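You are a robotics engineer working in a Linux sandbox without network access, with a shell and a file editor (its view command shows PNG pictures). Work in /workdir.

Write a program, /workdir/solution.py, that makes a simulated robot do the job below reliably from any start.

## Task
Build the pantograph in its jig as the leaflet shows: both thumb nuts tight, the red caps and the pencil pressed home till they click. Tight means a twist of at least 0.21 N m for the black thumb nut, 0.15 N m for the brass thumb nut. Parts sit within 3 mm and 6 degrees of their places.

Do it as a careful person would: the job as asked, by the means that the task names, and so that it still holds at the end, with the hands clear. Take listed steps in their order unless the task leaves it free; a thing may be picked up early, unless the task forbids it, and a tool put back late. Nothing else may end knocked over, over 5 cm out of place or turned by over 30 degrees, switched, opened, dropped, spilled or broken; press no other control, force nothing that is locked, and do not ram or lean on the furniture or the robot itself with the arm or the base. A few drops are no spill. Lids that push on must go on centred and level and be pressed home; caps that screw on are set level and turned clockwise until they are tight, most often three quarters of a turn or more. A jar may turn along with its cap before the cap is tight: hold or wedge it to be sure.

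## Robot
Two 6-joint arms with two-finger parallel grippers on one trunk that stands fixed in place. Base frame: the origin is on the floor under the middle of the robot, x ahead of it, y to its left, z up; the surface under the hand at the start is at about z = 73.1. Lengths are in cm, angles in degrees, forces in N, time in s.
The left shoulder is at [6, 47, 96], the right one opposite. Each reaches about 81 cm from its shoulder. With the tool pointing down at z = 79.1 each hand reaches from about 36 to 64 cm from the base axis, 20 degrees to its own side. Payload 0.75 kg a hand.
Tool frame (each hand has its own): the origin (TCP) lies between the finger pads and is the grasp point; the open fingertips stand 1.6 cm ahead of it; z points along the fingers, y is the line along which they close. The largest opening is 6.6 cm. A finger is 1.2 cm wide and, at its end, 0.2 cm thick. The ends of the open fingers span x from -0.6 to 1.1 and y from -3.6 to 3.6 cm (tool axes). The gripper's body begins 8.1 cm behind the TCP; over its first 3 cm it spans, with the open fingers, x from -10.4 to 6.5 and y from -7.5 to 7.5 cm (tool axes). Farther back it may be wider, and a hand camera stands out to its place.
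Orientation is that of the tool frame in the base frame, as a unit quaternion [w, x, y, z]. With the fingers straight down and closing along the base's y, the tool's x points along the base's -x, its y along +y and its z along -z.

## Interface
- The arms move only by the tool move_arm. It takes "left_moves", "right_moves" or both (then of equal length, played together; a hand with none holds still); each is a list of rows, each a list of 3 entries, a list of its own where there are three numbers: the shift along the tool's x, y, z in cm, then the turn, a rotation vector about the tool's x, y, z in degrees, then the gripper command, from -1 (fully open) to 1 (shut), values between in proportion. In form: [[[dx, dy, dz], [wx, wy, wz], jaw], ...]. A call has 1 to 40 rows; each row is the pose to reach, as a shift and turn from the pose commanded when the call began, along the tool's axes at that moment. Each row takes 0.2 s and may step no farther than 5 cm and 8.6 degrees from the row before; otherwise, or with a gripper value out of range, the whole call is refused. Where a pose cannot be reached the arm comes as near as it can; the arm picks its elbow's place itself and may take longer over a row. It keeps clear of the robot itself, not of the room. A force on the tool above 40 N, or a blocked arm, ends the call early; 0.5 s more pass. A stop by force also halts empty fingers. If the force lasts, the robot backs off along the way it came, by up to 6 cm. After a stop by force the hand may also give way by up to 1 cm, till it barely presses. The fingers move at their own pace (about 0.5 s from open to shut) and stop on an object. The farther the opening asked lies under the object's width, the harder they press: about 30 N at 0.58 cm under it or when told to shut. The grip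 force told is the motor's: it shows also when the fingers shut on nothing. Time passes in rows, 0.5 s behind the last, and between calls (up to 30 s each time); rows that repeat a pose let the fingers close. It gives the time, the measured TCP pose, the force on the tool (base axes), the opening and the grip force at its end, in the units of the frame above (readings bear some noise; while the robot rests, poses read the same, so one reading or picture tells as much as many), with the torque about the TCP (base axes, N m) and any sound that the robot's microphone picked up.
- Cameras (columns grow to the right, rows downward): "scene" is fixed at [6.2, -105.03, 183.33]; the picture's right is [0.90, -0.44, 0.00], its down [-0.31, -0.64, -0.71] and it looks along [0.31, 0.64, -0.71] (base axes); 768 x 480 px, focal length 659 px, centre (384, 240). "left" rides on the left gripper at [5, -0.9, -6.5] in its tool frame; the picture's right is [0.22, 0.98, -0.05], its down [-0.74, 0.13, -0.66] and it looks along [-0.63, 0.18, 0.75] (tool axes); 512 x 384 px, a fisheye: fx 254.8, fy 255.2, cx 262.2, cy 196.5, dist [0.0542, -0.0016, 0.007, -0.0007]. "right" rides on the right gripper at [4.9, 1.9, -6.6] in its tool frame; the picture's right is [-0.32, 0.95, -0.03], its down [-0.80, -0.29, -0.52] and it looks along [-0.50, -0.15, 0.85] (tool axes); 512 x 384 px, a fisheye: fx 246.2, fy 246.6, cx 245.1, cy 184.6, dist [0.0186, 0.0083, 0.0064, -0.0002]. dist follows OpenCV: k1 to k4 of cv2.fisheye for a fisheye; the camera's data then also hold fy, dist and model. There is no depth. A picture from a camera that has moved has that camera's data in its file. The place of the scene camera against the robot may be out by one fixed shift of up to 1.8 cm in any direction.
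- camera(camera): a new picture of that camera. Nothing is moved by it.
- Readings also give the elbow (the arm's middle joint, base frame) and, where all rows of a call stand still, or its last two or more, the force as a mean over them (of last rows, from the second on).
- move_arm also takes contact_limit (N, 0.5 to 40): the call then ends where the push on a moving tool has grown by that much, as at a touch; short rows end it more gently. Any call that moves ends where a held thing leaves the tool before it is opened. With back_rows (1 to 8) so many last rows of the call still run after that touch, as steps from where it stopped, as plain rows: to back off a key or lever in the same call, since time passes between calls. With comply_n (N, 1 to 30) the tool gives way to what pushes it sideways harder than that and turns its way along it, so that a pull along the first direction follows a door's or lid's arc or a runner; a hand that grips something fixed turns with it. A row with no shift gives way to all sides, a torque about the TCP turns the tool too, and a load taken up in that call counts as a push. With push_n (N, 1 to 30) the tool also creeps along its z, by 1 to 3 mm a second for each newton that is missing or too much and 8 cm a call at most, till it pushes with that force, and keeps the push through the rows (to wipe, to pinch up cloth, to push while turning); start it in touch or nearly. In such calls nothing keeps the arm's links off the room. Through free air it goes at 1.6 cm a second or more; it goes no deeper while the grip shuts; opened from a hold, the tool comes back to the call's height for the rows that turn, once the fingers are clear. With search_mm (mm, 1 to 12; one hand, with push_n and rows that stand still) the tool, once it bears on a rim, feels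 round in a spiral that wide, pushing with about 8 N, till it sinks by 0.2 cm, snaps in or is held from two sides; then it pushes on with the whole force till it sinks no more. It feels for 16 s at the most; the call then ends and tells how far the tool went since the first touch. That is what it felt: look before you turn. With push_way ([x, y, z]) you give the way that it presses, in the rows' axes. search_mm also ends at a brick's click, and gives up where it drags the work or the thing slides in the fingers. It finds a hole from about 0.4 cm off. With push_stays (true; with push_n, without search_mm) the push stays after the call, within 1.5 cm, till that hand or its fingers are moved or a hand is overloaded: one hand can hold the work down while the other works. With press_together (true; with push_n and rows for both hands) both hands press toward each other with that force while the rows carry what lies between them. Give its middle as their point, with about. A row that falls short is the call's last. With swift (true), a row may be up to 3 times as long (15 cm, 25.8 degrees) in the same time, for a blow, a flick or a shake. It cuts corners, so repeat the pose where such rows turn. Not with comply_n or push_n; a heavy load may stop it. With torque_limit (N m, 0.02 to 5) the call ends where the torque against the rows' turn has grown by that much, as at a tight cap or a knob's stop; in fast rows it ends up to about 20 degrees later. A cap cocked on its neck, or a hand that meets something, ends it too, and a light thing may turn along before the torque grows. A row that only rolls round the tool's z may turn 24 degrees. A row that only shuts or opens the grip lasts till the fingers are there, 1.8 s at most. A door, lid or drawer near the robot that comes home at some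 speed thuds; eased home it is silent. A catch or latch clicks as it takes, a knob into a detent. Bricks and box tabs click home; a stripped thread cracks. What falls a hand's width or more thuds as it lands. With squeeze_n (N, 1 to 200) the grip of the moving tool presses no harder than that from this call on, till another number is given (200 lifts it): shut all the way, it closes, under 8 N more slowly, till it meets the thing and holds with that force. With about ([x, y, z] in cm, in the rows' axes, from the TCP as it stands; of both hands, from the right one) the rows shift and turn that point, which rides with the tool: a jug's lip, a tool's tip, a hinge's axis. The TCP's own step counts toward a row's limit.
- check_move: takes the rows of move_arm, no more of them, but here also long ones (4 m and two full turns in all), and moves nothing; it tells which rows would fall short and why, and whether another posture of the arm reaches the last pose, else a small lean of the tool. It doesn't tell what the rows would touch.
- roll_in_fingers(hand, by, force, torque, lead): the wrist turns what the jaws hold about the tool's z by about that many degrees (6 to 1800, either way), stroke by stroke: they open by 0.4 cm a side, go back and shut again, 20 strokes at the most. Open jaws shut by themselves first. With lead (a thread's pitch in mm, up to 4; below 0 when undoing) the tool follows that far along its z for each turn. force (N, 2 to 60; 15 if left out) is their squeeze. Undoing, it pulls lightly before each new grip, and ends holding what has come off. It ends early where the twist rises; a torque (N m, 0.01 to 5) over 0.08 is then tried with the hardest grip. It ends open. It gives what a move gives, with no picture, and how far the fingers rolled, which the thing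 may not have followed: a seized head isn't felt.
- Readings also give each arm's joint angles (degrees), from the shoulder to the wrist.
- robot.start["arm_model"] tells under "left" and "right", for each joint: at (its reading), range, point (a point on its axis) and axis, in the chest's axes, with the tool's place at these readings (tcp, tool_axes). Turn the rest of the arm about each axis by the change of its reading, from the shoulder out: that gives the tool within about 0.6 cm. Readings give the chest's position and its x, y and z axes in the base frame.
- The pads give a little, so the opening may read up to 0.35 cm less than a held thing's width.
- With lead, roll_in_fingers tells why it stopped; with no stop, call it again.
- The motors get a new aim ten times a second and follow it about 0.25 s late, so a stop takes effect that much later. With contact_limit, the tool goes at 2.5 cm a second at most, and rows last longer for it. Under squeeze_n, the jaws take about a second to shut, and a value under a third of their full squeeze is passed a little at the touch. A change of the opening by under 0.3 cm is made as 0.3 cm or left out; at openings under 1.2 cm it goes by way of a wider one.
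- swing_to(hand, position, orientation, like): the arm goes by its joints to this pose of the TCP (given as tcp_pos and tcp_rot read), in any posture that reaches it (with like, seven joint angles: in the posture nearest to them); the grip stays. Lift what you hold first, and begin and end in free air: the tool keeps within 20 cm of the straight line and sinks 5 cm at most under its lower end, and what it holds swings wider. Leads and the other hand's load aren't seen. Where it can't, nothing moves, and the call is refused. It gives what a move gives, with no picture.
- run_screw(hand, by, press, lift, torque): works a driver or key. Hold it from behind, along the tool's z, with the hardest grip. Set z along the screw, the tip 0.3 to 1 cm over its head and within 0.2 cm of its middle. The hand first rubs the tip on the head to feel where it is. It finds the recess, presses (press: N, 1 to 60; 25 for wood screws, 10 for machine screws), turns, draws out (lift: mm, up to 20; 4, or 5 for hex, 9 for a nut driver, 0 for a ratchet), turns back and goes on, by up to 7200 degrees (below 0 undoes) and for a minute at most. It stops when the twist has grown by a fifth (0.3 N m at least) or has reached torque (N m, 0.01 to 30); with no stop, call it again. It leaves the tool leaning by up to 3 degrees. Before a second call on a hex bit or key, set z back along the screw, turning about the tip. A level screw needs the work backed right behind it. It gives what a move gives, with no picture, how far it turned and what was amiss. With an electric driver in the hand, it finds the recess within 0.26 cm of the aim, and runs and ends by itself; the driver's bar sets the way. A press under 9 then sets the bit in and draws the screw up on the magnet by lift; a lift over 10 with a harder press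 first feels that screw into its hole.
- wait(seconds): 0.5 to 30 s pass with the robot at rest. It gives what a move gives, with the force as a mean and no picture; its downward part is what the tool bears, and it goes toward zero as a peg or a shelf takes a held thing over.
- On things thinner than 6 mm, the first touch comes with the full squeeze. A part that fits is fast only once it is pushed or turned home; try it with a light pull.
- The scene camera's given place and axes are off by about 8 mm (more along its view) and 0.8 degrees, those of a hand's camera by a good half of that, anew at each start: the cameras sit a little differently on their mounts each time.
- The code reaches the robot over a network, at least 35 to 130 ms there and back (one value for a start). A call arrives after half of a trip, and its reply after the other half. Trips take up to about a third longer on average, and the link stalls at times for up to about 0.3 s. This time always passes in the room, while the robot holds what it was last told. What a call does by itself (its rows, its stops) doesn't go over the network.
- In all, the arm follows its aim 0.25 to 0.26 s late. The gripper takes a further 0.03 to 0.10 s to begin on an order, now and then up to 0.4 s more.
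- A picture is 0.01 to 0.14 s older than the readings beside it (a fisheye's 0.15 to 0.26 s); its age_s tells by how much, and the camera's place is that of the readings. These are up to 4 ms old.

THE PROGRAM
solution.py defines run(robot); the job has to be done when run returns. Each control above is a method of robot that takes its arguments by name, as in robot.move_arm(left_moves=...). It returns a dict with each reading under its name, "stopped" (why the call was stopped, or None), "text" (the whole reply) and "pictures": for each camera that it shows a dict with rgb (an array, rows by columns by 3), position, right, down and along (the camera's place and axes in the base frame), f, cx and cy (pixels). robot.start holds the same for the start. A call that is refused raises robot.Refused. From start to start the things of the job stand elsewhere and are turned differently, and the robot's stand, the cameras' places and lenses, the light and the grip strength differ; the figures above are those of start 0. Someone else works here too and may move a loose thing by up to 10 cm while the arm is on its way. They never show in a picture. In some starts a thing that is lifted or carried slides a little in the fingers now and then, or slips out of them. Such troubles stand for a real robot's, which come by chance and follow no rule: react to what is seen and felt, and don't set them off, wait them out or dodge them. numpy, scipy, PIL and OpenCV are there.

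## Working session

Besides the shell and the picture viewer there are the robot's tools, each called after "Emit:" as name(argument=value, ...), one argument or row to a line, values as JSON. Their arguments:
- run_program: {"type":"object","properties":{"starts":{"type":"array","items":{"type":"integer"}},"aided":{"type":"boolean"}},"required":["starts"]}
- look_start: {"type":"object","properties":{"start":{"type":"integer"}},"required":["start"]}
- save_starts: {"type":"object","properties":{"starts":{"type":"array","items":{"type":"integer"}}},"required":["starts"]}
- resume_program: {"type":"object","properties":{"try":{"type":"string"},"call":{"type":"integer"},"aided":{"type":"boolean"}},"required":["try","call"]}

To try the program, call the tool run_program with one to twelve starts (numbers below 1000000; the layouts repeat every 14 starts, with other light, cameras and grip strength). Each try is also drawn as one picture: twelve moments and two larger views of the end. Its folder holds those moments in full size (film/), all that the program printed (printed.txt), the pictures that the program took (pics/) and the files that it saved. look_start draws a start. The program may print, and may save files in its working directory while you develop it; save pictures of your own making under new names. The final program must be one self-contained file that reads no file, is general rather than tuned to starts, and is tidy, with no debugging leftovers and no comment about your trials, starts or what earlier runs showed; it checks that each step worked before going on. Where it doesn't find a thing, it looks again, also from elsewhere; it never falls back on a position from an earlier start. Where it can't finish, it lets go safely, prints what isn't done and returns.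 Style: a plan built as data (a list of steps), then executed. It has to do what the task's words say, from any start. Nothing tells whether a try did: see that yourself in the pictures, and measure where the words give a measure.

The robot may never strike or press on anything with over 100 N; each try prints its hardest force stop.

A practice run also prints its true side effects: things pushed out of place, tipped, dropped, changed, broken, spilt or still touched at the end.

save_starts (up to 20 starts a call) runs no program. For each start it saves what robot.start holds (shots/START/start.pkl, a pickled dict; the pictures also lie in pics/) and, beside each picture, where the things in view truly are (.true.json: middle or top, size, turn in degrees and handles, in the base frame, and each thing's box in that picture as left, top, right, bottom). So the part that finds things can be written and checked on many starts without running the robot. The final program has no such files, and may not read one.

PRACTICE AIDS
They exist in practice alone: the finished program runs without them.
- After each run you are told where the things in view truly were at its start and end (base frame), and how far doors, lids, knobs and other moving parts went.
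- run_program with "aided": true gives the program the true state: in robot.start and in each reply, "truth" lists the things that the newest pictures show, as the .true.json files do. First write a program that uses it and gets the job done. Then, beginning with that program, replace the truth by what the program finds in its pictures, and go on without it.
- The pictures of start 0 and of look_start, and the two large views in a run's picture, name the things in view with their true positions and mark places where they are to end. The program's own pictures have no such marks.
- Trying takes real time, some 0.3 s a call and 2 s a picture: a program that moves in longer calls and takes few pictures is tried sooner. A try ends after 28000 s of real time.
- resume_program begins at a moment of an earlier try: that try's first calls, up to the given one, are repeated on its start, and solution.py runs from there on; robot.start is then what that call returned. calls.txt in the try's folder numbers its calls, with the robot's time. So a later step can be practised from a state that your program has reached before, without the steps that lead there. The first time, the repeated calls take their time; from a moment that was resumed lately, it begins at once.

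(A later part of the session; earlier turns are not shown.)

```bash
cd /workdir && cat src/00_head* src/10_geometry* src/20_solids*
```

```text
"""Builds the pantograph in its jig.

The jig doubles as a calibration target: a few hand-camera pictures of it give
each arm's joint offsets and camera mount.  From then on every part is found,
and followed in the fingers, by fitting the edges of a small solid model to the
pictures.  PLAN lists the leaflet's steps; each one is carried out and checked.

Lengths are in cm and joint angles in degrees; poses are 4 x 4 matrices.
"""
import itertools
from collections import namedtuple

import cv2
import numpy as np
from scipy.optimize import least_squares
from scipy.spatial import ConvexHull, cKDTree
from scipy.spatial.transform import Rotation


class Failed(Exception):
    """A step, or a part of one, did not work."""


# ---------------------------------------------------------------- geometry

X, Y, Z = np.eye(3)


def pose(place=(0, 0, 0), axes=np.eye(3)):
    place, axes = np.asarray(place, float), np.asarray(axes)
    T = np.zeros(np.broadcast_shapes(place.shape[:-1], axes.shape[:-2]) + (4, 4))
    T[..., :3, :3], T[..., :3, 3], T[..., 3, 3] = axes, place, 1
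    return T


def turn(axis, degrees):
    """The pose(s) turned about coordinate axis 0, 1 or 2."""
    a = np.radians(degrees)
    T = np.broadcast_to(np.eye(4), np.shape(a) + (4, 4)).copy()
    i, j = (axis + 1) % 3, (axis + 2) % 3
    T[..., i, i] = T[..., j, j] = np.cos(a)
    T[..., j, i], T[..., i, j] = np.sin(a), -np.sin(a)
    return T


def inv(T):
    R = np.swapaxes(T[..., :3, :3], -1, -2)
    return pose(-(R @ T[..., :3, 3:])[..., 0], R)


def apply(T, points):
    points = np.asarray(points, float)
    if points.ndim == 1:
        return T[..., :3, :3] @ points + T[..., :3, 3]
    return points @ np.swapaxes(T[..., :3, :3], -1, -2) + T[..., None, :3, 3]


def length(v):
    return np.linalg.norm(v, axis=-1)


def unit(v):
    return v / np.maximum(length(v), 1e-12)[..., None]


def nudge(T, step):
    """T shifted by step[:3] and turned about its own origin by step[3:] (radians)."""
    step = np.asarray(step, float)
    return pose(T[:3, 3] + step[:3], cv2.Rodrigues(step[3:])[0] @ T[:3, :3])


def difference(A, B):
    """The step that nudges B to A."""
    spin = Rotation.from_matrix(A[:3, :3] @ B[:3, :3].T).as_rotvec()
    return np.r_[A[:3, 3] - B[:3, 3], spin]


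def raised(T, by):
    return pose(np.multiply.outer(by, Z)) @ T


def bearing(v):
    return np.degrees(np.arctan2(v[..., 1], v[..., 0]))


def tilt(T):
    return np.degrees(np.arccos(np.clip(T[..., 2, 2], -1, 1)))


def wrap(angle, period=360):
    return (angle + period / 2) % period - period / 2


# -------------------------------------------------------------- kinematics

SHOULDER = {"left": np.array([6, 47, 96.]), "right": np.array([6, -47, 96.])}
JOINT_SIGN = {"left": np.array([-1, 1, 1, -1, 1, -1.]), "right": np.ones(6)}
JOINT_AXIS = (2, 1, 1, 2, 1, 2)
LINKS = pose([(0, 0, 0), (6, 0, 30), (0, 0, 20), (0, 0, 10), (0, 0, 7), (0, 0, 12.96)])
UPPER_ARM, FOREARM, HAND = np.hypot(6, 30), 30., 19.96
CRANK = np.degrees(np.arctan2(6, 30))
LOWEST = np.array([-175, -85, 2, -175, -105, -175.])
HIGHEST = np.array([175, 70, 178, 175, 126, 175.])


def links(side, q):
    """The frames at the far ends of the six links; the last is the tool's."""
    T, frames = pose(SHOULDER[side]), []
    for j, axis in enumerate(JOINT_AXIS):
        T = T @ turn(axis, q[..., j]) @ LINKS[j]
        frames.append(T)
    return frames


def forward(side, q):
    return links(side, np.asarray(q, float))[-1]


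def jacobian(side, q, point=None):
    """The step (see nudge) of a point that rides on the tool, per degree of each joint."""
    frames = links(side, q)
    point = frames[-1][:3, 3] if point is None else point
    axes = np.array([T[:3, axis] for T, axis in zip(frames, JOINT_AXIS)])
    hubs = np.array([SHOULDER[side]] + [T[:3, 3] for T in frames[:-1]])
    return np.radians(np.c_[np.cross(axes, point - hubs), axes].T)


def inverse(side, T):
    """Joint angles for the tool pose(s), elbow up; NaN where the arm is too short."""
    wrist = T[..., :3, 3] - HAND * T[..., :3, 2] - SHOULDER[side]
    span = length(wrist)
    with np.errstate(invalid="ignore"):
        at_shoulder = np.arccos((UPPER_ARM**2 + span**2 - FOREARM**2) / (2 * UPPER_ARM * span))
        at_elbow = np.arccos((UPPER_ARM**2 + FOREARM**2 - span**2) / (2 * UPPER_ARM * FOREARM))
    q0 = bearing(wrist)
    q1 = np.degrees(np.arccos(wrist[..., 2] / span) - at_shoulder) - CRANK
    q2 = 180 - np.degrees(at_elbow) + CRANK
    rest = turn(1, -q1 - q2) @ turn(2, -q0) @ T
    q3 = wrap(bearing(rest[..., :3, 2]), 180)
    rest = turn(2, -q3) @ rest
    q4 = np.degrees(np.arctan2(rest[..., 0, 2], rest[..., 2, 2]))
    q5 = np.degrees(np.arctan2(rest[..., 1, 0], rest[..., 1, 1]))
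    return np.stack([q0, q1, q2, q3, q4, q5], -1)


def read_joints(side, reply):
    """The joint readings, made finer by the reading of the tool's pose."""
    q = np.delete(reply[side + "_joint angles"], 2) * JOINT_SIGN[side]
    axes = Rotation.from_quat(np.roll(reply[side + "_tcp_rot"], -1)).as_matrix()
    gap = difference(pose(reply[side + "_tcp_pos"], axes), forward(side, q))
    weight = np.repeat([1 / .008, 1 / .0006], 3)
    J = jacobian(side, q) * weight[:, None]
    return q + np.linalg.solve(J.T @ J + np.eye(6) / .03**2, J.T @ (gap * weight))


# ------------------------------------------------------------------ solids

# Middle and spread of log(R/G), log(B/G) and log(G), taking the table as white.
COLOURS = {
    "table": ((0, 0, -.05), (.04, .04, .25)),
    "plate": ((-.30, -.07, -.8), (.08, .09, .45)),
    "board": ((-.165, .125, -1), (.05, .06, .5)),
    "wood": ((.14, -.2, -1.4), (.11, .1, .55)),
    "pale wood": ((.16, -.31, -.4), (.06, .1, .35)),
    "red wood": ((.43, -.17, -1.1), (.12, .11, .4)),
    "tube": ((.3, -.4, -.95), (.09, .12, .4)),
    "grey": ((-.06, .075, -.85), (.05, .055, .45)),
    "steel": ((-.02, .03, -.45), (.06, .06, .5)),
    "white": ((0, 0, -.25), (.045, .045, .45)),
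    "black": ((-.035, .04, -1.75), (.07, .08, .4)),
    "brass": ((.2, -1, -.6), (.12, .35, .7)),
    "red": ((1.4, .05, -1.6), (.45, .35, .8)),
    "green": ((-.8, -.44, -.75), (.22, .18, .4)),
}
TINTS = np.array(list(COLOURS.values()))


def box(x, y, z):
    """The corners of a box; a single number stands for a span of minus to plus that."""
    spans = [s if np.ndim(s) else (-s, s) for s in (x, y, z)]
    return np.array(list(itertools.product(*spans)), float)


def ring(radius, z, at=(0, 0), sides=20):
    a = (np.arange(sides) + .5) * 2 * np.pi / sides
    radius = radius * 2 / (1 + np.cos(np.pi / sides))
    return np.c_[at[0] + radius * np.cos(a), at[1] + radius * np.sin(a), np.full(sides, z)]


def lathe(*profile, at=(0, 0), sides=20):
    """The corners of a turned piece with a convex profile of (radius, z) pairs."""
    return np.vstack([ring(radius, z, at, sides) for radius, z in profile])


def oblong(x, y, z):
    return np.array([(x, y, z), (-x, y, z), (-x, -y, z), (x, -y, z)])


class Solid:
    """A union of convex pieces, with points along its edges to match with pictures.

    pieces are (colour, corners); holes are (colour, rim), anticlockwise seen from outside.
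    """

    def __init__(self, pieces, holes=(), scale=1.):
        self.planes, self.balls, edges, volumes = [], [], [], []
        names = list(COLOURS)
        for colour, corners in pieces:
            corners = corners * scale
            hull = ConvexHull(corners)
            normals, middle = hull.equations[:, :3], corners.mean(0)
            self.planes.append(np.unique(hull.equations.round(5), axis=0))
            self.balls.append((middle, length(corners - middle).max()))
            volumes.append(hull.volume)
            for (face, k), other in np.ndenumerate(hull.neighbors):
                if other > face and normals[face] @ normals[other] < .9999:
                    a, b = corners[np.delete(hull.simplices[face], k)]
                    edges.append((a, b, normals[face], normals[other], names.index(colour), False))
        for colour, rim in holes:
            up = unit(np.cross(rim[1] - rim[0], rim[2] - rim[1]))
            for a, b in zip(rim * scale, np.roll(rim, -1, 0) * scale):
                edges.append((a, b, up, unit(np.cross(up, b - a)), names.index(colour), True))
        a, b, first, second, colour, rim = map(np.array, zip(*edges))
        counts = np.maximum(1, np.round(length(b - a) / .2)).astype(int)
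        i = np.repeat(np.arange(len(edges)), counts)
        self.steps = ((b - a) / counts[:, None])[i]
        self.points = a[i] + self.steps * np.concatenate([np.arange(n) + .5 for n in counts])[:, None]
        self.sides, self.tints, self.rim = np.stack([first[i], second[i]]), TINTS[colour[i]], rim[i]
        self.sharp = (first * second).sum(1)[i] < .72
        self.rank, self.lengthy = np.arange(len(i)) * .618034 % 1, counts[i] > 50
        self.corners = np.vstack([corners for _, corners in pieces]) * scale
        self.low, self.high = self.corners.min(0), self.corners.max(0)
        self.middle, self.radius = (self.low + self.high) / 2, length(self.high - self.low) / 2
        self.balance = np.average([middle for middle, _ in self.balls], 0, volumes)
        cloud = np.vstack([self.corners, self.points])
        self.cloud = cloud[np.unique(np.round(cloud / .45), axis=0, return_index=True)[1]]
        inner = np.random.default_rng(0).uniform(self.low, self.high, (1500, 3))
        depth = np.array([(inner @ p[:, :3].T + p[:, 3]).max(1) for p in self.planes])
        deep = np.flatnonzero(depth.min(0) < -.1)[:20]
        self.inner = inner[deep]
        self.inner_tints = TINTS[[names.index(pieces[k][0]) for k in depth.argmin(0)[deep]]]

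    def facing(self, eye):
        """Which edge points show as an outline or a crease from the eye."""
        first, second = ((eye - self.points) * self.sides).sum(-1) > 0
        return np.flatnonzero(np.where(self.rim, first, (first ^ second) | (first & self.sharp)))

    def hides(self, eye, points, grow=-.01):
        """Whether the solid stands between the eye and each of the points."""
        hidden, rays = np.zeros(len(points), bool), points - eye
        squares = (rays * rays).sum(1)
        for planes, (middle, radius) in zip(self.planes, self.balls):
            nearest = eye + rays * np.clip(rays @ (middle - eye) / squares, 0, 1)[:, None]
            i = np.flatnonzero(~hidden & (length(nearest - middle) < radius + 2 * abs(grow)))
            slope = planes[:, :3] @ rays[i].T + 1e-12
            t = (grow - planes[:, :3] @ eye - planes[:, 3])[:, None] / slope
            enter = np.where(slope < 0, t, 0).max(0, initial=0)
            hidden[i] = enter < np.where(slope > 0, t, 1).min(0, initial=1)
        return hidden

    def distance(self, points, far=3.):
        """How far the points are outside the solid, up to `far`; never too much."""
        flat = points.reshape(-1, 3)
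        gaps, squares = np.full(len(flat), far), np.einsum("ij,ij->i", flat, flat)
        for planes, (middle, radius) in zip(self.planes, self.balls):
            i = np.flatnonzero(squares - 2 * flat @ middle < (radius + far)**2 - middle @ middle)
            gaps[i] = np.minimum(gaps[i], (planes[:, :3] @ flat[i].T + planes[:, 3:]).max(0))
        return gaps.reshape(points.shape[:-1])


# One finger in the tool's frame, with y counted outwards from its pad.
FINGER = Solid([("black", np.vstack([box((-.13, .8), (0, .2), (1.5, 1.58)),
                                     box((-1.3, 2), (.5, 2.2), (-4.1, -4)),
                                     box((-2.2, 2.05), (.7, 2.6), (-8.1, -6))])),
                ("black", np.vstack([box((1, 2), (.53, 2.5), (-6, -4)),
                                     box((1, 2.7), (.58, 2.55), (-5.5, -4.5))]))])
PALM = Solid([("black", box(2.3, 7.5, (-10.3, -7.3))),
              ("black", box((-4, 2), 2.2, (-20, -8.3))),
              ("black", box((2, 6.5), 2.9, (-9.6, -7))),
              ("black", np.array([(x, y, z) for y in (-2.2, 2.2) for x, z in (
                  (-10.4, -9.6), (-11.5, -11.8), (-7.8, -14), (-4, -13), (-4, -11.5))]))])
LOWER_ARM = Solid([("black", box(3, 4, (-30, 2)))])
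PLATFORM = Solid([("black", box((10, 19.5), 65, (70, 84)))])


# The jig's frame has its origin on the plate under the tracer and x towards the apex.
# Sizes are those of a kit whose long bars measure 30 cm; each kit's scale is measured.
PITCH = 14.03
STATIONS = {"tracer": (0, 0), "anchor": (0, 18.036), "left": (10.748, 9.018),
            "apex": (21.496, 0), "right": (10.748, -9.018), "pencil": (0, -18.036)}
PLATE, BOARD, RAIL, BAR, DECK = .84, .64, 1.45, .615, 1.42


def make_jig(scale):
    outline = [(-3.61, -21.08), (2.11, -21.08), (24.51, -3.12), (24.51, 3.12), (3.1, 22.17),
               (-3.61, 22.17)]
    frame = np.append(STATIONS["anchor"], 0)
    rest = apply(pose((2.79, -15.68, 0)) @ turn(2, 40), box(.715, 1.335, (0, 2.09)))
    pivots = [STATIONS[name] for name in ("left", "apex", "right")]
    fittings = [box(1.39, 1.39, (0, 1.195)), box(2.335, 2.95, (0, .62)) + frame, rest]
    fittings += [lathe((1.395, 0), (1.395, .845), at=at) for at in pivots]
    rims = [oblong(.78, .78, 1.195), oblong(1.73, 2.36, .62) + frame]
    rims += [ring(.752, .845, at) for at in pivots]
    plate = np.array([(x, y, z) for x, y in outline for z in (-PLATE, 0)])
    return Solid([("plate", plate)] + [("wood", piece) for piece in fittings],
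                 [("wood", rim) for rim in rims], scale)


# A place to hold a part: the point between the pads, the width there, the bearings of the tool's x
# in the part's frame, and how far the fingertips may reach past the point, with the cost of each depth.
Hold = namedtuple("Hold", "point width bearings depths")
PITCHES = np.r_[-180:-30:15, -30:70:5, 70:110:10, 120:180:15]
FINGERTIP = np.array([.3, 0, 1.58])
ROUND = 24


class Part(Solid):
    """A solid that is handled: its symmetry about z, the ways it can lie, and its grasps."""

    def __init__(self, pieces, holes, symmetry, holds, scale):
        super().__init__(pieces, holes, scale)
        self.symmetry, self.spins = symmetry, turn(2, np.arange(symmetry) * 360 / symmetry)
        self.stances = self.find_stances()
        self.rank[self.lengthy] *= 3     # a bar's ends and holes tell more than its long sides
        if holds:
            self.find_grasps(holds, scale)

    def find_grasps(self, holds, scale):
        """Tool poses in the part's frame at which the shut fingers touch it only where they should."""
        point, width, angle, depth, pitch, cost = map(np.array, zip(*(
            (hold.point, hold.width * scale, angle, depth, pitch, cost) for hold in holds
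            for angle in hold.bearings for depth, cost in hold.depths.items() for pitch in PITCHES)))
        grasps = (pose(point * scale) @ turn(2, angle) @ turn(1, 180 - pitch)
                  @ pose(np.outer(depth * scale, Z) - FINGERTIP))
        finger = grasps @ pose(np.outer(width / 2 + .15, Y))
        fits = FINGER.distance(apply(inv(finger), self.cloud)).min(1) > .1
        fits &= self.distance(apply(finger, FINGER.corners)).min(1) > .1
        self.grasps, self.widths, self.costs = grasps[fits], width[fits], cost[fits]

    def find_stances(self):
        """Its poses at rest on the level z = 0, the upright one first."""
        downs, stances = [-Z], [np.eye(4)]
        planes = np.unique(ConvexHull(self.corners).equations.round(4), axis=0)
        for down, level in zip(planes[:, :3], planes[:, 3]):
            height = -(down @ self.balance + level)
            face = self.corners[self.corners @ down + level > -.005]
            stands = (planes @ np.append(self.balance + height * down, 1)).max() < .002
            known = (apply(self.spins, down) @ np.array(downs).T).max() > .98
            if stands and not known and length(np.ptp(face, axis=0)) > .6 * height:
                T = turn(1, np.degrees(np.arccos(-down[2]))) @ turn(2, -bearing(down))
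                stances.append(pose(-apply(T, self.middle) * (1, 1, 0) - level * Z) @ T)
                downs.append(down)
        return stances

    def headings(self, stance, step):
        """The stance, turned about the vertical in all ways that differ."""
        period = 360 / self.symmetry if abs(stance[2, 2]) > .999 else 360
        return turn(2, np.arange(0, 1 if period < 20 else period, step)) @ stance


def bar(colour, half, holes, offsets):
    ends = [lathe((.985, 0), (.985, BAR), at=(x, 0), sides=18) for x in (-half, half)]
    rims = [(colour, ring(radius, BAR, (x, 0))) for x, radius in holes]
    holds = [Hold((x, 0, BAR / 2), 1.97, (0, 180), {depth: cost + abs(x) / 2})
             for x in offsets for depth, cost in ((.55, 0), (.12, 1.5), (-.12, 3))]
    return [(colour, np.vstack(ends))], rims, 2 if half < PITCH else 1, holds


def nut(colour, radius, hub, bore):
    return ([(colour, lathe((radius, .48), (radius, 1.56))), (colour, lathe((hub, 0), (hub, .48)))],
            [(colour, ring(bore, 1.56)), (colour, ring(bore, 0)[::-1])],
            ROUND, [axial(1.02, 2 * radius, {.55: 0, .25: 1.5})])


def axial(z, width, depths, bearings=(0,)):
    return Hold((0, 0, z), width, bearings, depths)


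# The parts that stand upright only in their stands, and how high they sit in them.
POINTED = {"pencil": .48, "tracer pin": .05}


def make_parts(scale):
    """The parts, each with its origin under its middle as it stands upright."""
    inner = [(x, .355) for x in (-PITCH / 3, 0, PITCH / 3)]
    plank, rims, _, holds = bar("pale wood", PITCH, inner + [(-PITCH, .355)], range(-6, 10, 3))
    shapes = {
        "anchor block": ([("grey", box(2.275, 1.66, (0, 1.4))),
                          ("steel", lathe((.355, 1.4), (.355, 2.92), (.25, 3.04)))], [], 2,
                         [axial(2.5, .71, {.65: 1, .3: 2}, range(0, 180, 30)),
                          axial(1.3, 3.32, {.45: 0}), axial(1.3, 4.55, {.45: .5}, (90,))]),
        "tracer pin": ([("brass", box(.69, .69, (.66, 1.4))), ("black", lathe((.05, 0), (.26, .66))),
                        ("brass", lathe((.22, 1.4), (.22, 2.6))),
                        ("brass", lathe((.295, 2.6), (.295, 3.43), (.23, 3.51)))], [], 4,
                       [axial(2.7, .58, {.9: 0, .4: 1.5}, range(0, 90, 15))]),
        "pivot pin": ([("white", lathe((.72, 0), (.72, 1.36))),
                       ("white", lathe((.3, 1.36), (.3, 3.48), (.15, 3.675)))], [], ROUND,
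                      [axial(2.6, .6, {.9: 0, .4: 1.5}), axial(3.2, .6, {.4: 2.5, .2: 5})]),
        "anchor bar": bar("pale wood", PITCH, inner + [(-PITCH, .45), (PITCH, .355)], range(-6, 7, 3)),
        "short bar": bar("red wood", PITCH / 2, [(-PITCH / 2, .365), (PITCH / 2, .365)], (-3, 0, 3)),
        "pencil bar": (plank + [("brass", lathe((.78, BAR), (.78, 2.07), at=(PITCH, 0)))],
                       rims + [("brass", ring(.415, 2.07, (PITCH, 0)))], 1, holds),
        "red cap": ([("red", lathe((.82, 0), (.82, 1.28), (.66, 1.46)))], [("red", ring(.33, 0)[::-1])],
                    ROUND, [axial(.95, 1.64, {.6: 0}), axial(.7, 1.64, {.4: 1}),
                            axial(1.15, 1.64, {.2: 3, 0: 7, -.2: 12})]),
        "brass thumb nut": nut("brass", 1.27, .6, .315),
        "black thumb nut": nut("black", 1.62, .75, .415),
        "pencil": ([("green", lathe((.365, 1.), (.365, 8.77))), ("green", lathe((.66, 4.1), (.66, 5.55))),
                    ("pale wood", lathe((.04, 0), (.36, 1.)))], [], ROUND,
                   [axial(6.7, .73, {.9: 0}), axial(4.9, 1.32, {.35: 2})]),
        "pencil stand": ([("tube", lathe((.76, 0), (.76, 4.6)))], [], ROUND, []),
        "tracer stand": ([("wood", box(1.395, 1.395, (0, 1.17)))], [], 4, []),
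    }
    return {name: Part(*shape, scale) for name, shape in shapes.items()}
```

```bash
cd /workdir && cat src/40_arm*
```

```text
# -------------------------------------------------------------------- arms

OPEN = 6.6
PARKED = np.array([0, -25, 115, 0, 75, 0.])
DROOP = np.array([0, 0, .26, 0, .1, 0])          # reading less aim, in the middle of the friction
FRICTION = np.array([.11, 0, .5, .1, .3, .12])
STIFFNESS = np.array([.75, 4.6, 4.5, 1.36, .65, .18])    # N m per degree


def solve(side, q, T, grip=np.eye(4), locked=False):
    """Joint angles near q that bring `grip`, a frame on the tool, as near as can be to T.

    With `locked` the shoulder keeps still, and the tool pitches as it must to make up for that.
    """
    start, q = q, np.array(q, float)
    hinge = turn(2, q[0])[:3, 1] * locked
    weight = np.eye(6)
    weight[3:, 3:] = 6 * np.eye(3) - 5.2 * np.outer(hinge, hinge)
    drag = np.array([.003, 30 if locked else .003, .003, .015, .003, .003])**2
    for _ in range(8):
        now = forward(side, q) @ grip
        J, gap = weight @ jacobian(side, q, now[:3, 3]), weight @ difference(T, now)
        step = np.linalg.solve(J.T @ J + np.diag(drag + .004 * length(gap[:3])),
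                               J.T @ gap + drag * (start - q))
        q += step
        if np.abs(step).max() < .01:
            break
    return q


class Arm:
    """One arm.  Joint angles are the true ones, that is, readings plus calibrated offsets."""

    def __init__(self, robot, side):
        self.robot, self.side = robot, side
        self.offsets = np.zeros(6)
        self.base = np.eye(4)            # from the arm's own frame to the common one
        self.sag = {-1: 3.4, 1: .3}      # the shoulder's lag when it lifts and when it lowers
        self.trim = np.zeros(6)
        self.opening = OPEN
        self.held, self.grip = None, np.eye(4)
        self.note(robot.start)
        self.aim, self.adrift = self.reading, True
        picture = robot.start["pictures"][side]
        axes = Rotation.from_matrix(np.array([picture[k] for k in ("right", "down", "along")]).T)
        self.mount = inv(self.tool) @ pose(picture["position"], axes.as_matrix())
        self.white = None

    def note(self, reply):
        self.reply, self.reading = reply, read_joints(self.side, reply)
        self.width, self.force = reply[self.side + "_grip_width"], np.array(reply[self.side + "_force"])
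        self.heard = "".join(line for line in reply["text"].splitlines() if line.startswith("heard"))
        if self.held:
            self.held.T = self.tool @ self.grip

    @property
    def q(self):
        return self.reading + self.offsets

    @property
    def tool(self):
        return self.tool_at(self.q)

    def tool_at(self, q):
        return self.base @ forward(self.side, q)

    def joints_for(self, T):
        return inverse(self.side, inv(self.base) @ T)

    def near(self, q, T, **how):
        return solve(self.side, q, inv(self.base) @ T, **how)

    def reaches(self, q):
        readings = q - self.offsets
        return ((readings > LOWEST + 3) & (readings < HIGHEST - (3, 0, 3, 3, 3, 3))).all(-1)

    def bodies(self, q, width):
        """The solids of the arm's far end, fingers first, with their poses at the joint angles."""
        frames = links(self.side, q)
        tool = self.base @ frames[5]
        jaws = [pose(sign * Y * width / 2, np.diag([1, sign, 1])) for sign in (1, -1)]
        return [(FINGER, tool @ jaw) for jaw in jaws] + [(PALM, tool), (LOWER_ARM, self.base @ frames[3])]

    def shift(self, q, by):
        """Joint angles from q on that move the tool along a straight line."""
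        T, path, count = self.tool_at(q), [q], int(np.ceil(length(by) / 2))
        for k in range(count):
            path.append(self.near(path[-1], pose(by * ((k + 1) / count)**1.3) @ T))
        return path

    def load(self, q):
        """The weight's moment about the shoulder; about 1 at the jig."""
        frames = links(self.side, q)
        out = [length(frames[k][..., :2, 3] - SHOULDER[self.side][:2]) for k in (1, 3, 5)]
        return np.maximum(.3, (.45 * out[0] + .41 * out[1] + .14 * out[2]) / 43.5)

    def swing(self, aim):
        """Aims at joint readings outright, which also tells exactly what the command is."""
        T = forward(self.side, aim)
        self.note(self.robot.swing_to(
            hand=self.side, position=T[:3, 3].tolist(),
            orientation=np.roll(Rotation.from_matrix(T[:3, :3]).as_quat(), 1).tolist(),
            like=np.insert(aim * JOINT_SIGN[self.side], 2, 0).tolist()))
        self.aim, self.adrift = aim, False

    def play(self, aims, **options):
        """Sends joint aims as rows; returns False if the robot stopped the call."""
        rows, aims = [self.aim], list(np.clip(aims, LOWEST, HIGHEST - .05))
        while aims:
            step = difference(forward(self.side, aims[0]), forward(self.side, rows[-1]))
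            count = int(max(length(step[:3]) / 4.8, length(step[3:]) / .14)) + 1
            if count > 1:
                aims[:1] = np.linspace(rows[-1], aims[0], count + 1)[1:]
            else:
                rows.append(aims.pop(0))
        for first in range(1, len(rows), 40):
            batch = np.array(rows[first:first + 40])
            steps = inv(forward(self.side, self.aim)) @ forward(self.side, batch)
            spins = Rotation.from_matrix(steps[:, :3, :3]).as_rotvec(degrees=True)
            jaw = float(np.clip(1 - 2 * self.opening / OPEN, -1, 1))
            moves = [[step[:3, 3].tolist(), spin.tolist(), jaw] for step, spin in zip(steps, spins)]
            self.note(self.robot.move_arm(**{self.side + "_moves": moves}, **options))
            self.aim = batch[-1]
            if self.reply["stopped"] or "measured one" in self.reply["text"]:
                self.aim, self.adrift = self.reading, True
                if self.held and "left the tool" in self.reply["text"]:
                    part, self.held = self.held, None
                    part.astray = True
                    raise Failed(f"the {part.name} slipped from the fingers")
                return False
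        return True

    def follow(self, path, rest=0, learn=True, **options):
        """Moves along joint angles, one to a row, aiming past them by the joints' friction."""
        path = np.array([self.q, *path])
        moves = np.diff(path, axis=0)
        ways, way = [], np.zeros(6)
        for move in [moves[0], *moves]:
            way = np.clip(way + move / (.3 * FRICTION + .02), -1, 1)
            ways.append(way)
        ways, load = np.array(ways), self.load(path)
        lag = DROOP - FRICTION * ways
        lag[:, 1] = load * np.interp(ways[:, 1], (-1, 1), (self.sag[-1], self.sag[1]))
        aims = path - self.offsets - lag + self.trim
        if abs(aims[0, 1] - self.aim[1]) < .5 or len(path) == 2:
            aims = aims[1:]
        done = self.play([*aims] + [aims[-1]] * rest, **options)
        if done and learn and abs(way[1]) == 1 and abs(path[-1, 1] - path[max(0, len(path) - 5), 1]) > 1:
            sag = (self.reading[1] - self.aim[1]) / load[-1]
            self.sag[way[1]] += np.clip(.3 * (sag - self.sag[way[1]]), -.3, .3)
        return done

    def glide(self, q, rest=0):
        self.trim[:] = 0
        return self.follow(between(self.q, q), rest)

    def creep(self, T, grip, pace=.4, **options):
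        """Takes `grip` straight to T while its friction holds the shoulder; returns the aimed angles."""
        start, path = self.tool @ grip, [self.q]
        gap = difference(T, start)
        count = int(max(length(gap[:3]) / pace, length(gap[3:]) / .1)) + 1
        for k in range(count):
            path.append(self.near(path[-1], nudge(start, gap * (k + 1) / count), grip=grip, locked=True))
        self.follow(path[1:], **options)
        return path[-1]

    def settle(self, T, grip, across, upright=.12, tries=6, points=np.zeros((1, 3))):
        """Creeps through free air till the points of `grip` are that near to their places."""
        for _ in range(tries):
            miss = self.creep(T, grip) - self.q
            self.trim += np.clip(.35 * miss, -.15, .15) * (1, 0, 1, 1, 1, 1)
            gaps = apply(self.tool @ grip, points) - apply(T, points)
            if length(gaps[:, :2]).max() < across and abs(gaps[:, 2].mean()) < upright:
                return True
        return False

    def bear(self, T, force, rows=3):
        """Presses the held part straight down with about that force, keeping it over T."""
        q = self.near(self.q, raised(T, self.held.T[2, 3] - T[2, 3]), grip=self.grip)
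        torques = np.degrees(jacobian(self.side, q, T[:3, 3])[2]) * -force / 100
        lag = DROOP + np.eye(6)[1] * self.sag[1] * self.load(q)
        return self.play(np.linspace(self.aim, q - self.offsets - lag + torques / STIFFNESS, rows + 1)[1:])

    def fingers(self, opening, **options):
        self.opening = opening
        self.play([self.aim] * 2, **options)


def between(a, b):
    """Joint angles from after a up to b, in steps that make an easy pace."""
    span = np.abs(b - a)
    count = int(max(span[:3].max() / 3, span[3:5].max() / 6, span[5] / 7.5)) + 1
    return np.linspace(a, b, count + 1)[1:]
```

```bash
cd /workdir && cat src/60_cell* src/70_planner*
```

```text
# --------------------------------------------------- moving about, and finding

KIT = {"right": ["red cap"] * 3 + ["pencil stand", "pencil", "brass thumb nut", "tracer stand", "tracer pin",
                                   "black thumb nut", "anchor block"] + ["pivot pin"] * 3,
       "left": ["pencil bar", "anchor bar", "short bar", "short bar"]}
AMPLE = 3.                               # clearances are not told apart beyond this
DETOURS = [(0, 0), (2.5, 0), (5, 0), (2.5, 7), (8, 0), (6, 7), (2.5, 15), (12, 0), (9, 15), (17, 0),
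           (5, 25), (13, 25), (24, 10)]      # how far a way rises, and how far it is drawn in


def resting(across, yaw, height=.04, tip=.01):
    """The slack of a thing that lies on a level top."""
    return np.diag([across, across, height, tip, tip, yaw])


class Cell(Rig):
    """All that is known about the things on the table, and how to get round among them."""

    def __init__(self, robot):
        super().__init__(robot)
        self.parts, self.stands, self.walls, self.trays = [], [], [], {}
        self.random = np.random.default_rng(0)

    def things(self, *skip):
        """What stands on the table at a known place."""
        every = [self.jig, *self.trays.values(), *self.stands, *self.parts]
        return [thing for thing in every if thing.T is not None and thing not in skip]

    def around(self, thing):
        """What might hide a part of the thing."""
        return [other for other in self.things(thing) if other not in self.trays.values()
                and length(other.middle - thing.middle) < other.solid.radius + thing.solid.radius + 5]

    def ground(self, spots):
        """The points of the table, the trays or the jig's plate at the given x and y."""
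        spots = np.c_[spots[:, :2], np.full(len(spots), self.table + .1)]
        level = np.full(len(spots), self.table)
        for slab in [self.jig, *self.trays.values()]:
            planes = slab.solid.planes[0]
            on = (apply(inv(slab.T), spots) @ planes[:, :3].T + planes[:, 3]).max(1) < 0
            level[on] = slab.T[2, 3]
        return np.c_[spots[:, :2], level]

    # ---- keeping clear

    def gaps(self, bodies, things, floor=0.):
        """For each pose of the (solid, poses) bodies, their distance from the table and the things."""
        gaps = np.full(len(bodies[0][1]), AMPLE)
        clouds = [apply(thing.T, thing.solid.cloud) for thing in things]
        for solid, poses in bodies:
            corners = apply(poses, solid.corners)
            low, high = corners.min(1) - AMPLE, corners.max(1) + AMPLE
            gaps = np.minimum(gaps, corners[..., 2].min(1) - self.table - floor)
            for thing, cloud in zip(things, clouds):
                near = np.flatnonzero((gaps > 0) & ((low < cloud.max(0)) & (high > cloud.min(0))).all(1))
                for i in np.array_split(near, len(near) // 200 + 1) if len(near) else ():
                    first = thing.solid.distance(apply(inv(thing.T), corners[i])).min(1)
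                    close = cloud[((cloud > low[i].min(0)) & (cloud < high[i].max(0))).all(1)]
                    second = solid.distance(apply(inv(poses[i]), close)).min(1, initial=AMPLE)
                    gaps[i] = np.minimum(gaps[i], np.minimum(first, second))
        return gaps

    def clearance(self, arm, q, things, floor=0.):
        """How far the arm and its load keep from the things at each row of joint angles."""
        bodies = arm.bodies(q, max(arm.width, arm.opening))
        if arm.held:
            bodies.append((arm.held.solid, arm.tool_at(q) @ arm.grip))
        return self.gaps(bodies, things, floor)

    def obstacles(self, arm):
        return self.things(arm.held) + self.walls + self.limbs(self.other(arm))

    def way_to(self, arm, q):
        """Joint angles that go up, across as low and far out as is clear, and down to q; with their clearance."""
        ends, ways = np.array([arm.q, q]), []
        heights = arm.tool_at(ends)[:, 2, 3]
        for rise, back in DETOURS:
            up, down = (arm.shift(end, Z * max(heights.min() + rise - z, least))
                        for end, z, least in zip(ends, heights, (0, 1.5)))
            for leg in up, down:
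                out = (arm.tool_at(leg[-1])[:3, 3] - SHOULDER[arm.side]) * (1, 1, 0)
                leg += arm.shift(leg[-1], -unit(out) * np.clip(length(out) - 38, 0, back))[1:]
            path = np.array([*up, *between(up[-1], down[-1]), *down[-2::-1]])
            spots = arm.tool_at(path)[:, :2, 3]
            aloft = (length(spots - spots[0]) > .6) & (length(spots - spots[-1]) > .6)
            across = np.zeros(len(path), bool)
            across[len(up) - 1:len(path) - len(down) + 1] = aloft.any() or np.abs(q - arm.q).max() > 12
            gap = min(self.clearance(arm, path[aloft | across], self.things(arm.held)).min(initial=AMPLE),
                      self.clearance(arm, path[across], self.walls).min(initial=AMPLE),
                      self.clearance(arm, path[1:], self.limbs(self.other(arm)), -np.inf).min())
            ways.append((gap, path[1:]))
            if gap > 2:
                break
        return max(ways, key=lambda way: way[0])

    def travel(self, arm, q, rest=1, first=False):
        """Goes to q by a clear way; if this arm comes `first`, the other makes room for it."""
        if arm.adrift:
            arm.follow(arm.shift(arm.q, 4 * Z)[1:])
            arm.swing(arm.aim)
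        gap, path = self.way_to(arm, q)
        if gap < 2 and first:
            self.park(self.other(arm))
            gap, path = self.way_to(arm, q)
        if gap < .8:
            raise Failed(f"the {arm.side} arm finds no clear way")
        arm.trim[:] = 0
        if not arm.follow(path, rest):
            raise Failed(f"the {arm.side} arm was stopped on its way")

    def parked(self, arm):
        return np.abs(arm.q - PARKED)[:3].max() < 6

    def park(self, arm):
        if not self.parked(arm):
            self.travel(arm, PARKED, rest=0)

    # ---- looking

    def viewpoint(self, arm, points, distance, views=(), floor=0., skip=()):
        """A clear posture that shows the points, from elsewhere than the given views."""
        target = points.mean(0)
        q = self.facing(arm, target, *self.random.uniform(
            (distance, -80, -25, -100), (distance + 12, 80, 70, 100), (1500, 4)).T)
        q = q[arm.reaches(q) & (q[:, 4] > 8) & (q[:, 2] > 28) & (np.abs(q[:, 5]) < 120)]
        tools = arm.tool_at(q)
        eyes = (tools @ arm.mount)[:, :3, 3]
        worth = distance / length(eyes - target) - np.abs(q - arm.q).max(1) / 600
        if views:
            taken = unit(np.array([view.T[:3, 3] for view in views]) - target)
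            worth += length(np.cross(unit(eyes - target)[:, None], taken)).min(1)
        lowest = np.minimum(apply(tools, PALM.corners)[..., 2].min(1), tools[:, 2, 3] - 2)
        order = [i for i in np.argsort(-worth) if lowest[i] > self.table + floor]
        blockers = [thing for thing in self.things(*skip) + self.limbs(self.other(arm))
                    if length(thing.middle - target) < thing.solid.radius + 12]
        sway = [Thing("limb", limb.solid, raised(limb.T, by)) for limb in self.limbs(self.other(arm)) for by in (-3, 4)]
        best, most = None, -np.inf
        for first in range(0, len(order), 40):
            batch = np.array(order[first:first + 40])
            if worth[batch[0]] < most + .25:
                break
            for i in batch[self.clearance(arm, q[batch], self.obstacles(arm) + sway) > 2.6]:
                hidden = np.any([thing.hides(eyes[i], points) for thing in blockers], 0).mean()
                if worth[i] - 1.5 * hidden > most and self.way_to(arm, q[i])[0] > 1.5:
                    best, most = q[i], worth[i] - 1.5 * hidden
        if best is None:
            raise Failed(f"the {arm.side} hand finds no place to look from")
        return best

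    def look(self, arm, points, distance, count, views=(), **how):
        """The given views and so many new ones."""
        views = list(views)
        for _ in range(count):
            self.travel(arm, self.viewpoint(arm, points, distance, views, **how), rest=2)
            views.append(self.picture(arm))
        return views

    def confirm(self, views, thing, least=.55):
        """Fits the thing within its slack; if the views don't bear that out, leaves it as it was."""
        before, others = thing.T, self.around(thing)
        for view in views:
            view.T = view.reckoned
        fit(views, [thing], others, [grope(views, thing, others)])
        if thing.match > least and thing.seen > 12:
            return True
        thing.T = before
        return False

    def find_tray(self, views, side):
        """Outlines the blue tray that the views show, with the rails that run across it."""
        grid = np.stack(np.meshgrid(np.arange(20, 100, .25), np.arange(-80, 80, .25)), -1)
        spots = np.c_[grid.reshape(-1, 2), np.full(grid.size // 2, self.table + BOARD * self.scale)]
        blue, count = 0, 1e-6
        for view in views:
            at, shown = view.index(view.project(spots))
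            blue, count = blue + shown * (likeness(view.tint[at], COLOURS["board"]) > .4), count + shown
        blue = (blue / count > .5) & (self.jig.solid.distance(apply(inv(self.jig.T), spots)) > .5)
        blue &= (spots[:, 1] > self.jig.T[1, 3]) == (side == "left")
        mask = cv2.morphologyEx(np.uint8(blue).reshape(grid.shape[:2]), cv2.MORPH_OPEN, np.ones((4, 4)))
        _, labels = cv2.connectedComponents(cv2.dilate(mask, np.ones((15, 15))))
        sizes = np.bincount(labels[mask > 0], minlength=1)
        if sizes.max() < 500:
            return None
        inside = grid[(labels == sizes.argmax()) & (mask > 0)]
        middle, (long, wide), angle = cv2.minAreaRect(np.float32(inside))
        if long < wide:
            long, wide, angle = wide, long, angle + 90
        T = pose((*middle, spots[0, 2])) @ turn(2, angle)
        pieces = [("board", box(long / 2, wide / 2, (-BOARD * self.scale, 0)))]
        filled, stops = np.histogram((inside - middle) @ T[:2, 0], np.arange(1.5 - long / 2, long / 2 - 1.5, .3))
        if side == "left":
            ends = stops[np.flatnonzero(np.diff(np.r_[0, filled < .3 * np.median(filled), 0]))]
            pieces += [("tube", box(span, wide / 2, (0, (RAIL - BOARD) * self.scale)))
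                       for span in ends.reshape(-1, 2)]
        self.trays[side] = Thing("tray", Solid(pieces), T)
        return self.trays[side]

    def candidates(self, views, solid, stances, centre, reach, count):
        """The poses round the centre at which the views show most of the solid's colours and edges."""
        step = .3 if solid.radius < 6 else .6
        offsets = np.stack(np.meshgrid(*[np.arange(-reach, reach, step)] * 2), -1).reshape(-1, 2)
        spots = self.ground(centre[:2] + offsets[length(offsets) < reach])
        tints, found = np.unique(solid.inner_tints, axis=0)[:, None], []
        for stance in stances:
            cores, shows = spots + apply(stance, solid.balance)[2] * Z, 0
            for view in views:
                at, shown = view.index(view.project(cores))
                shows = shows + likeness(view.tint[at], tints).max(0) * view.odd[at] * shown
            for part in set(self.things()) & set(self.parts):
                shows *= part.solid.distance(apply(inv(part.T), cores)) > .15
            likely = np.argsort(-shows)[:min(2000, 60 + (shows > .3 * shows.max()).sum())]
            for heading in solid.headings(stance, min(20, 45 / solid.radius)):
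                poses = pose(spots[likely]) @ heading
                found.append((colour_score(views, solid, poses), poses))
        enough = .6 * max(scores.max() for scores, _ in found)
        for scores, poses in found:
            tiles = np.where(scores > enough, np.floor(poses[:, :2, 3] / 6) @ (1, 100), np.nan)
            for tile in np.unique(tiles[scores > enough]):
                scores[tiles == tile] += 2.5 * edge_score(views, solid, poses[tiles == tile], 1)
        scores, poses = map(np.concatenate, zip(*found))
        marks, chosen = apply(poses, np.array([solid.middle, solid.middle + Z])), []
        for _ in range(count):
            k = scores.argmax()
            chosen.append(poses[k])
            scores[length(marks - marks[k]).max(1) < max(.8, solid.radius / 6)] = 0
        return chosen

    def search(self, views, thing, centre, reach, upright=False):
        """Seeks a thing round the centre, in any of the ways it can lie; returns whether it is found."""
        solid, thing.T = thing.solid, None
        stances = [pose(POINTED.get(thing.name, 0) * self.scale * Z)] + solid.stances[1:] * (not upright)
        if thing.name.endswith("bar"):
            stances = [raised(T, (RAIL - BOARD) * self.scale) for T in stances] + stances * (not upright)
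        best, most = None, .6 if thing in self.stands or thing.name in POINTED else .72
        for T in self.candidates(views, solid, stances, centre, reach, 3 + 2 * len(stances)):
            for spin in (0, 180) if thing.name == "pencil bar" else (0,):
                trial = Thing(thing.name, solid, T @ turn(2, spin))
                trial.slack = resting(.25, .5 / solid.radius, .08, .04 if thing.name == "pencil" else .01)
                if thing.name.endswith("bar") and self.confirm(views, trial, .25):
                    slid = trial.T @ pose(np.outer(np.r_[0:8:.1, -8:0:.1], X))
                    trial.T = slid[np.argmax(edge_score(views, solid, slid, 0) + colour_score(views, solid, slid))]
                    trial.slack /= 2
                if self.confirm(views, trial, .35) and not self.clashes(trial):
                    worth = trial.match + .3 * colour_score(views, solid, trial.T)
                    if thing.name == "pencil bar":
                        worth += self.detail(views, trial, lambda p: p[:, 2] > 1)[2].mean() - .55
                    if worth > most:
                        best, most = trial, worth
            if most > 1.05:
                break
        if best:
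            thing.T, thing.match = best.T, best.match
            if thing.name == "anchor bar" and self.bore(views, thing, 1) > self.bore(views, thing, -1):
                thing.T = thing.T @ turn(2, 180)
        return bool(best)

    def clashes(self, thing):
        """Whether the thing would take up the room of a known part."""
        inside = apply(thing.T, thing.solid.inner)
        return any((part.solid.distance(apply(inv(part.T), inside)) < 0).mean() > .25
                   for part in self.parts if part.T is not None)

    def bore(self, views, bar, end):
        """The radius that the views show for the hole at one end of a long bar."""
        middle = (end * PITCH * self.scale, 0)
        points, offsets, weights = self.detail(views, bar, lambda p: length(p[:, :2] - middle) < .6)
        return np.average(np.append(length(points[:, :2] - middle) - offsets, .4 * self.scale),
                          weights=np.append(weights, .1))

    def detail(self, views, thing, chosen):
        """The chosen edge points of the thing, with how far outside them the views' edges lie, and how surely."""
        found = [(np.zeros((1, 3)), [0], [0])]
        for view in views:
            edges = view.edges(thing.solid, thing.T, spacing=1)
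            edges = Edges(*(column[chosen(edges.points)] for column in edges))
            if len(edges.points):
                offset, weight = view.offsets(view.project(edges.points, thing.T), edges, 1.3)
                pixel = length(apply(thing.T, edges.points) - view.T[:3, 3]) / view.focal[0]
                found.append((edges.points, offset * pixel, weight))
        return [np.concatenate(column) for column in zip(*found)]

    def fence(self):
        """Walls off the robot's platform, and the leaflet's room behind the jig up to the trays."""
        apex = apply(self.jig.T, np.append(STATIONS["apex"], -PLATE) * self.scale)
        wings = []
        for side, sign in (("left", 1), ("right", -1)):
            width = 22
            if side in self.trays:
                tray = apply(self.trays[side].T, self.trays[side].solid.cloud) - apex
                width = (sign * tray[tray[:, 0] > 6, 1]).min(initial=38) - 1
            wings.append(np.array([(x, y, z) for y in (0, sign * width) for z in (0, 29)
                                   for x in (3.4 - abs(y) / 9 + z / 4, 26)]))
        self.walls = [Thing("platform", PLATFORM, np.eye(4)),
                      Thing("leaflet", Solid([("white", wing) for wing in wings]), pose(apex))]

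    def survey(self):
        """Finds the two trays and everything on them."""
        solids = make_parts(self.scale)
        self.fence()
        for arm in self.arms:
            sought = [Thing(name, solids[name], None) for name in KIT[arm.side]]
            for thing in sought:
                (self.stands if thing.name.endswith("stand") else self.parts).append(thing)
            for k, (x, y) in enumerate(((54, 38), (42, 46), (62, 32))):
                centre = np.array([x, y * np.sign(SHOULDER[arm.side][1]), self.table])
                self.travel(arm, self.facing(arm, centre, 40, 0, 15, 0), rest=2)
                views = [self.picture(arm)]
                for corner in (0, 0), (.5, .4), (-.5, .4), (-.5, -.4), (.5, -.4), None:
                    tray = self.find_tray(views, arm.side)
                    if tray:
                        self.fence()
                        centre = tray.T[:3, 3]
                    if tray and corner:
                        spot = apply(tray.T, np.append(tray.solid.high[:2] * corner, 2))
                        views = self.look(arm, spot[None], 24, 1, views, floor=13)
                if arm.side in self.trays and all([self.search(views, thing, centre, 19 + 4 * k, k == 0)
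                                                   for thing in sought if thing.T is None]):
                    break
            self.park(arm)


# ------------------------------------------------------------ choosing grasps

SLOT = 1.3                               # how much wider than a part the fingers open round it
HOP = 7.                                 # the cost of setting a part down and taking it anew
Hop = namedtuple("Hop", "arm grasp width to")


def strain(arm, q, tools):
    """What speaks against postures: a stretched arm moves jerkily, a straight wrist unsteadily."""
    lean = 180 - tilt(tools)
    terms = [(55 - q[..., 2]) / 16, (q[..., 1] - 64) / 5, (15 - q[..., 4]) / 15, (abs(q[..., 3]) - 45) / 25,
             lean / 45, abs(q[..., 5]) / 120, (abs(q[..., 5]) - 150) / 10, abs(tools[..., 2, 1]) * 5]
    cost = sum(np.maximum(term, 0)**2 for term in terms)
    return np.where(arm.reaches(q) & (lean < 75) & (q[..., 4] > -12), cost, np.inf)


def spun(arm, solid, T):
    """The poses that the solid's symmetry makes the same as T; a round one's start square to the arm."""
    if solid.symmetry == ROUND:
        way = (T[:3, 3] - SHOULDER[arm.side]) * (1, 1, 0) if abs(T[2, 2]) > .85 else Z
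        T = T @ turn(2, bearing(T[:3, :3].T @ way))
    return T @ solid.spins


class Planner(Cell):
    """Finds the grasps, and the halts on the table between them, that take a part to its place."""

    def hindrance(self, arm, q, tools, widths, things):
        """The cost of postures in which the fingers stand open round a part."""
        cost = strain(arm, q, tools)
        for width in np.unique(widths):
            some = (cost < 25) & (widths == width)
            if some.any():
                bodies = arm.bodies(q[some], width + SLOT)
                fingers = self.gaps(bodies[:2] + arm.bodies(q[some], width)[:2], things)
                palm = self.gaps(bodies[2:3], things + self.walls)
                cost[some] += np.where((fingers > .1) & (palm > .3), .25 / np.maximum(fingers, .1)
                                       + 1.2 / np.maximum(palm, .3), np.inf)
        return np.where(cost < 25, cost, np.inf)

    def grasp_costs(self, arm, part, T, things):
        """For each grasp of the part at T, the cost and the tool pose of its best spin."""
        solid = part.solid
        tools = spun(arm, solid, T) @ solid.grasps[:, None]
        cost = self.hindrance(arm, arm.joints_for(tools), tools, solid.widths[:, None], things)
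        return cost.min(1) + solid.costs / 2, tools[np.arange(len(cost)), cost.argmin(1)]

    def halts(self, part):
        """Poses on the free table before the jig, which both arms reach, to set the part down in."""
        solid = part.solid
        spots = self.ground(np.array([(x, y) for y in (0, -5, 5, -10, 10) for x in (33, 30, 36)]))
        stances = solid.stances[part.name in POINTED:1 if tilt(part.T) < 20 else None]
        things, poses = self.things(part) + self.walls, []
        for stance in stances:
            for heading in solid.headings(stance, 30):
                gaps = self.gaps([(solid, pose(spots) @ heading)], things, floor=-np.inf)
                if gaps.max() > 1.5:
                    poses.append(pose(spots[gaps.argmax()]) @ heading)
        return poses

    def next_hop(self, part, goals):
        """The first hop of the best route to one of the goals, which are (pose, cost) pairs."""
        things, halts = self.things(part), self.halts(part)
        here, tools = zip(*(self.grasp_costs(arm, part, part.T, things) for arm in self.arms))
        costs = np.array([[self.grasp_costs(arm, part, T, near)[0] for arm in self.arms] for T, near in
                          [(T, things) for T, _ in goals] + [(T, [self.jig]) for T in halts]])
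        if part.name.endswith("nut"):
            costs[:len(goals)] += (180 - tilt(part.solid.grasps)) / 3
        to_go = np.array([cost for _, cost in goals] + [np.inf] * len(halts))
        for _ in range(3):
            onward = (costs + to_go[:, None, None]).min(0)
            to_go[len(goals):] = HOP + (costs[len(goals):] + onward).min((1, 2))
        total = np.array(here) + costs + to_go[:, None, None]
        total += self.random.uniform(0, 1.5 * part.setbacks, total.shape[1:])
        if not np.isfinite(total.min()):
            raise Failed(f"no grasp takes the {part.name} to its place")
        to, side, k = np.unravel_index(total.argmin(), total.shape)
        return Hop(self.arms[side], inv(part.T) @ tools[side][k], part.solid.widths[k],
                   halts[to - len(goals)] if to >= len(goals) else None)

    def placing(self, arm, goals):
        """Of the poses that are as good as the goals, the one best reached with the part as it is held."""
        poses = np.array([spun(arm, arm.held.solid, T) for T, _ in goals])
        if arm.held.solid.symmetry == ROUND:
            poses = poses @ turn(2, 90 - bearing(arm.grip[1, :3]))
        tools = poses @ inv(arm.grip)
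        q = arm.joints_for(tools)
        cost = np.minimum(self.hindrance(arm, q, tools, np.array(arm.width), self.things(arm.held)),
                          strain(arm, q, tools) + 25)
        if not np.isfinite(cost.min()):
            tools = pose((SHOULDER[arm.side] - poses[0, 0, :3, 3]) * .02) @ tools
            cost = strain(arm, arm.joints_for(tools), tools)
        cost += np.array([[extra] for _, extra in goals])
        if not np.isfinite(cost.min()):
            raise Failed(f"the {arm.held.name} cannot reach its place as it is held")
        return poses[np.unravel_index(cost.argmin(), cost.shape)]
```

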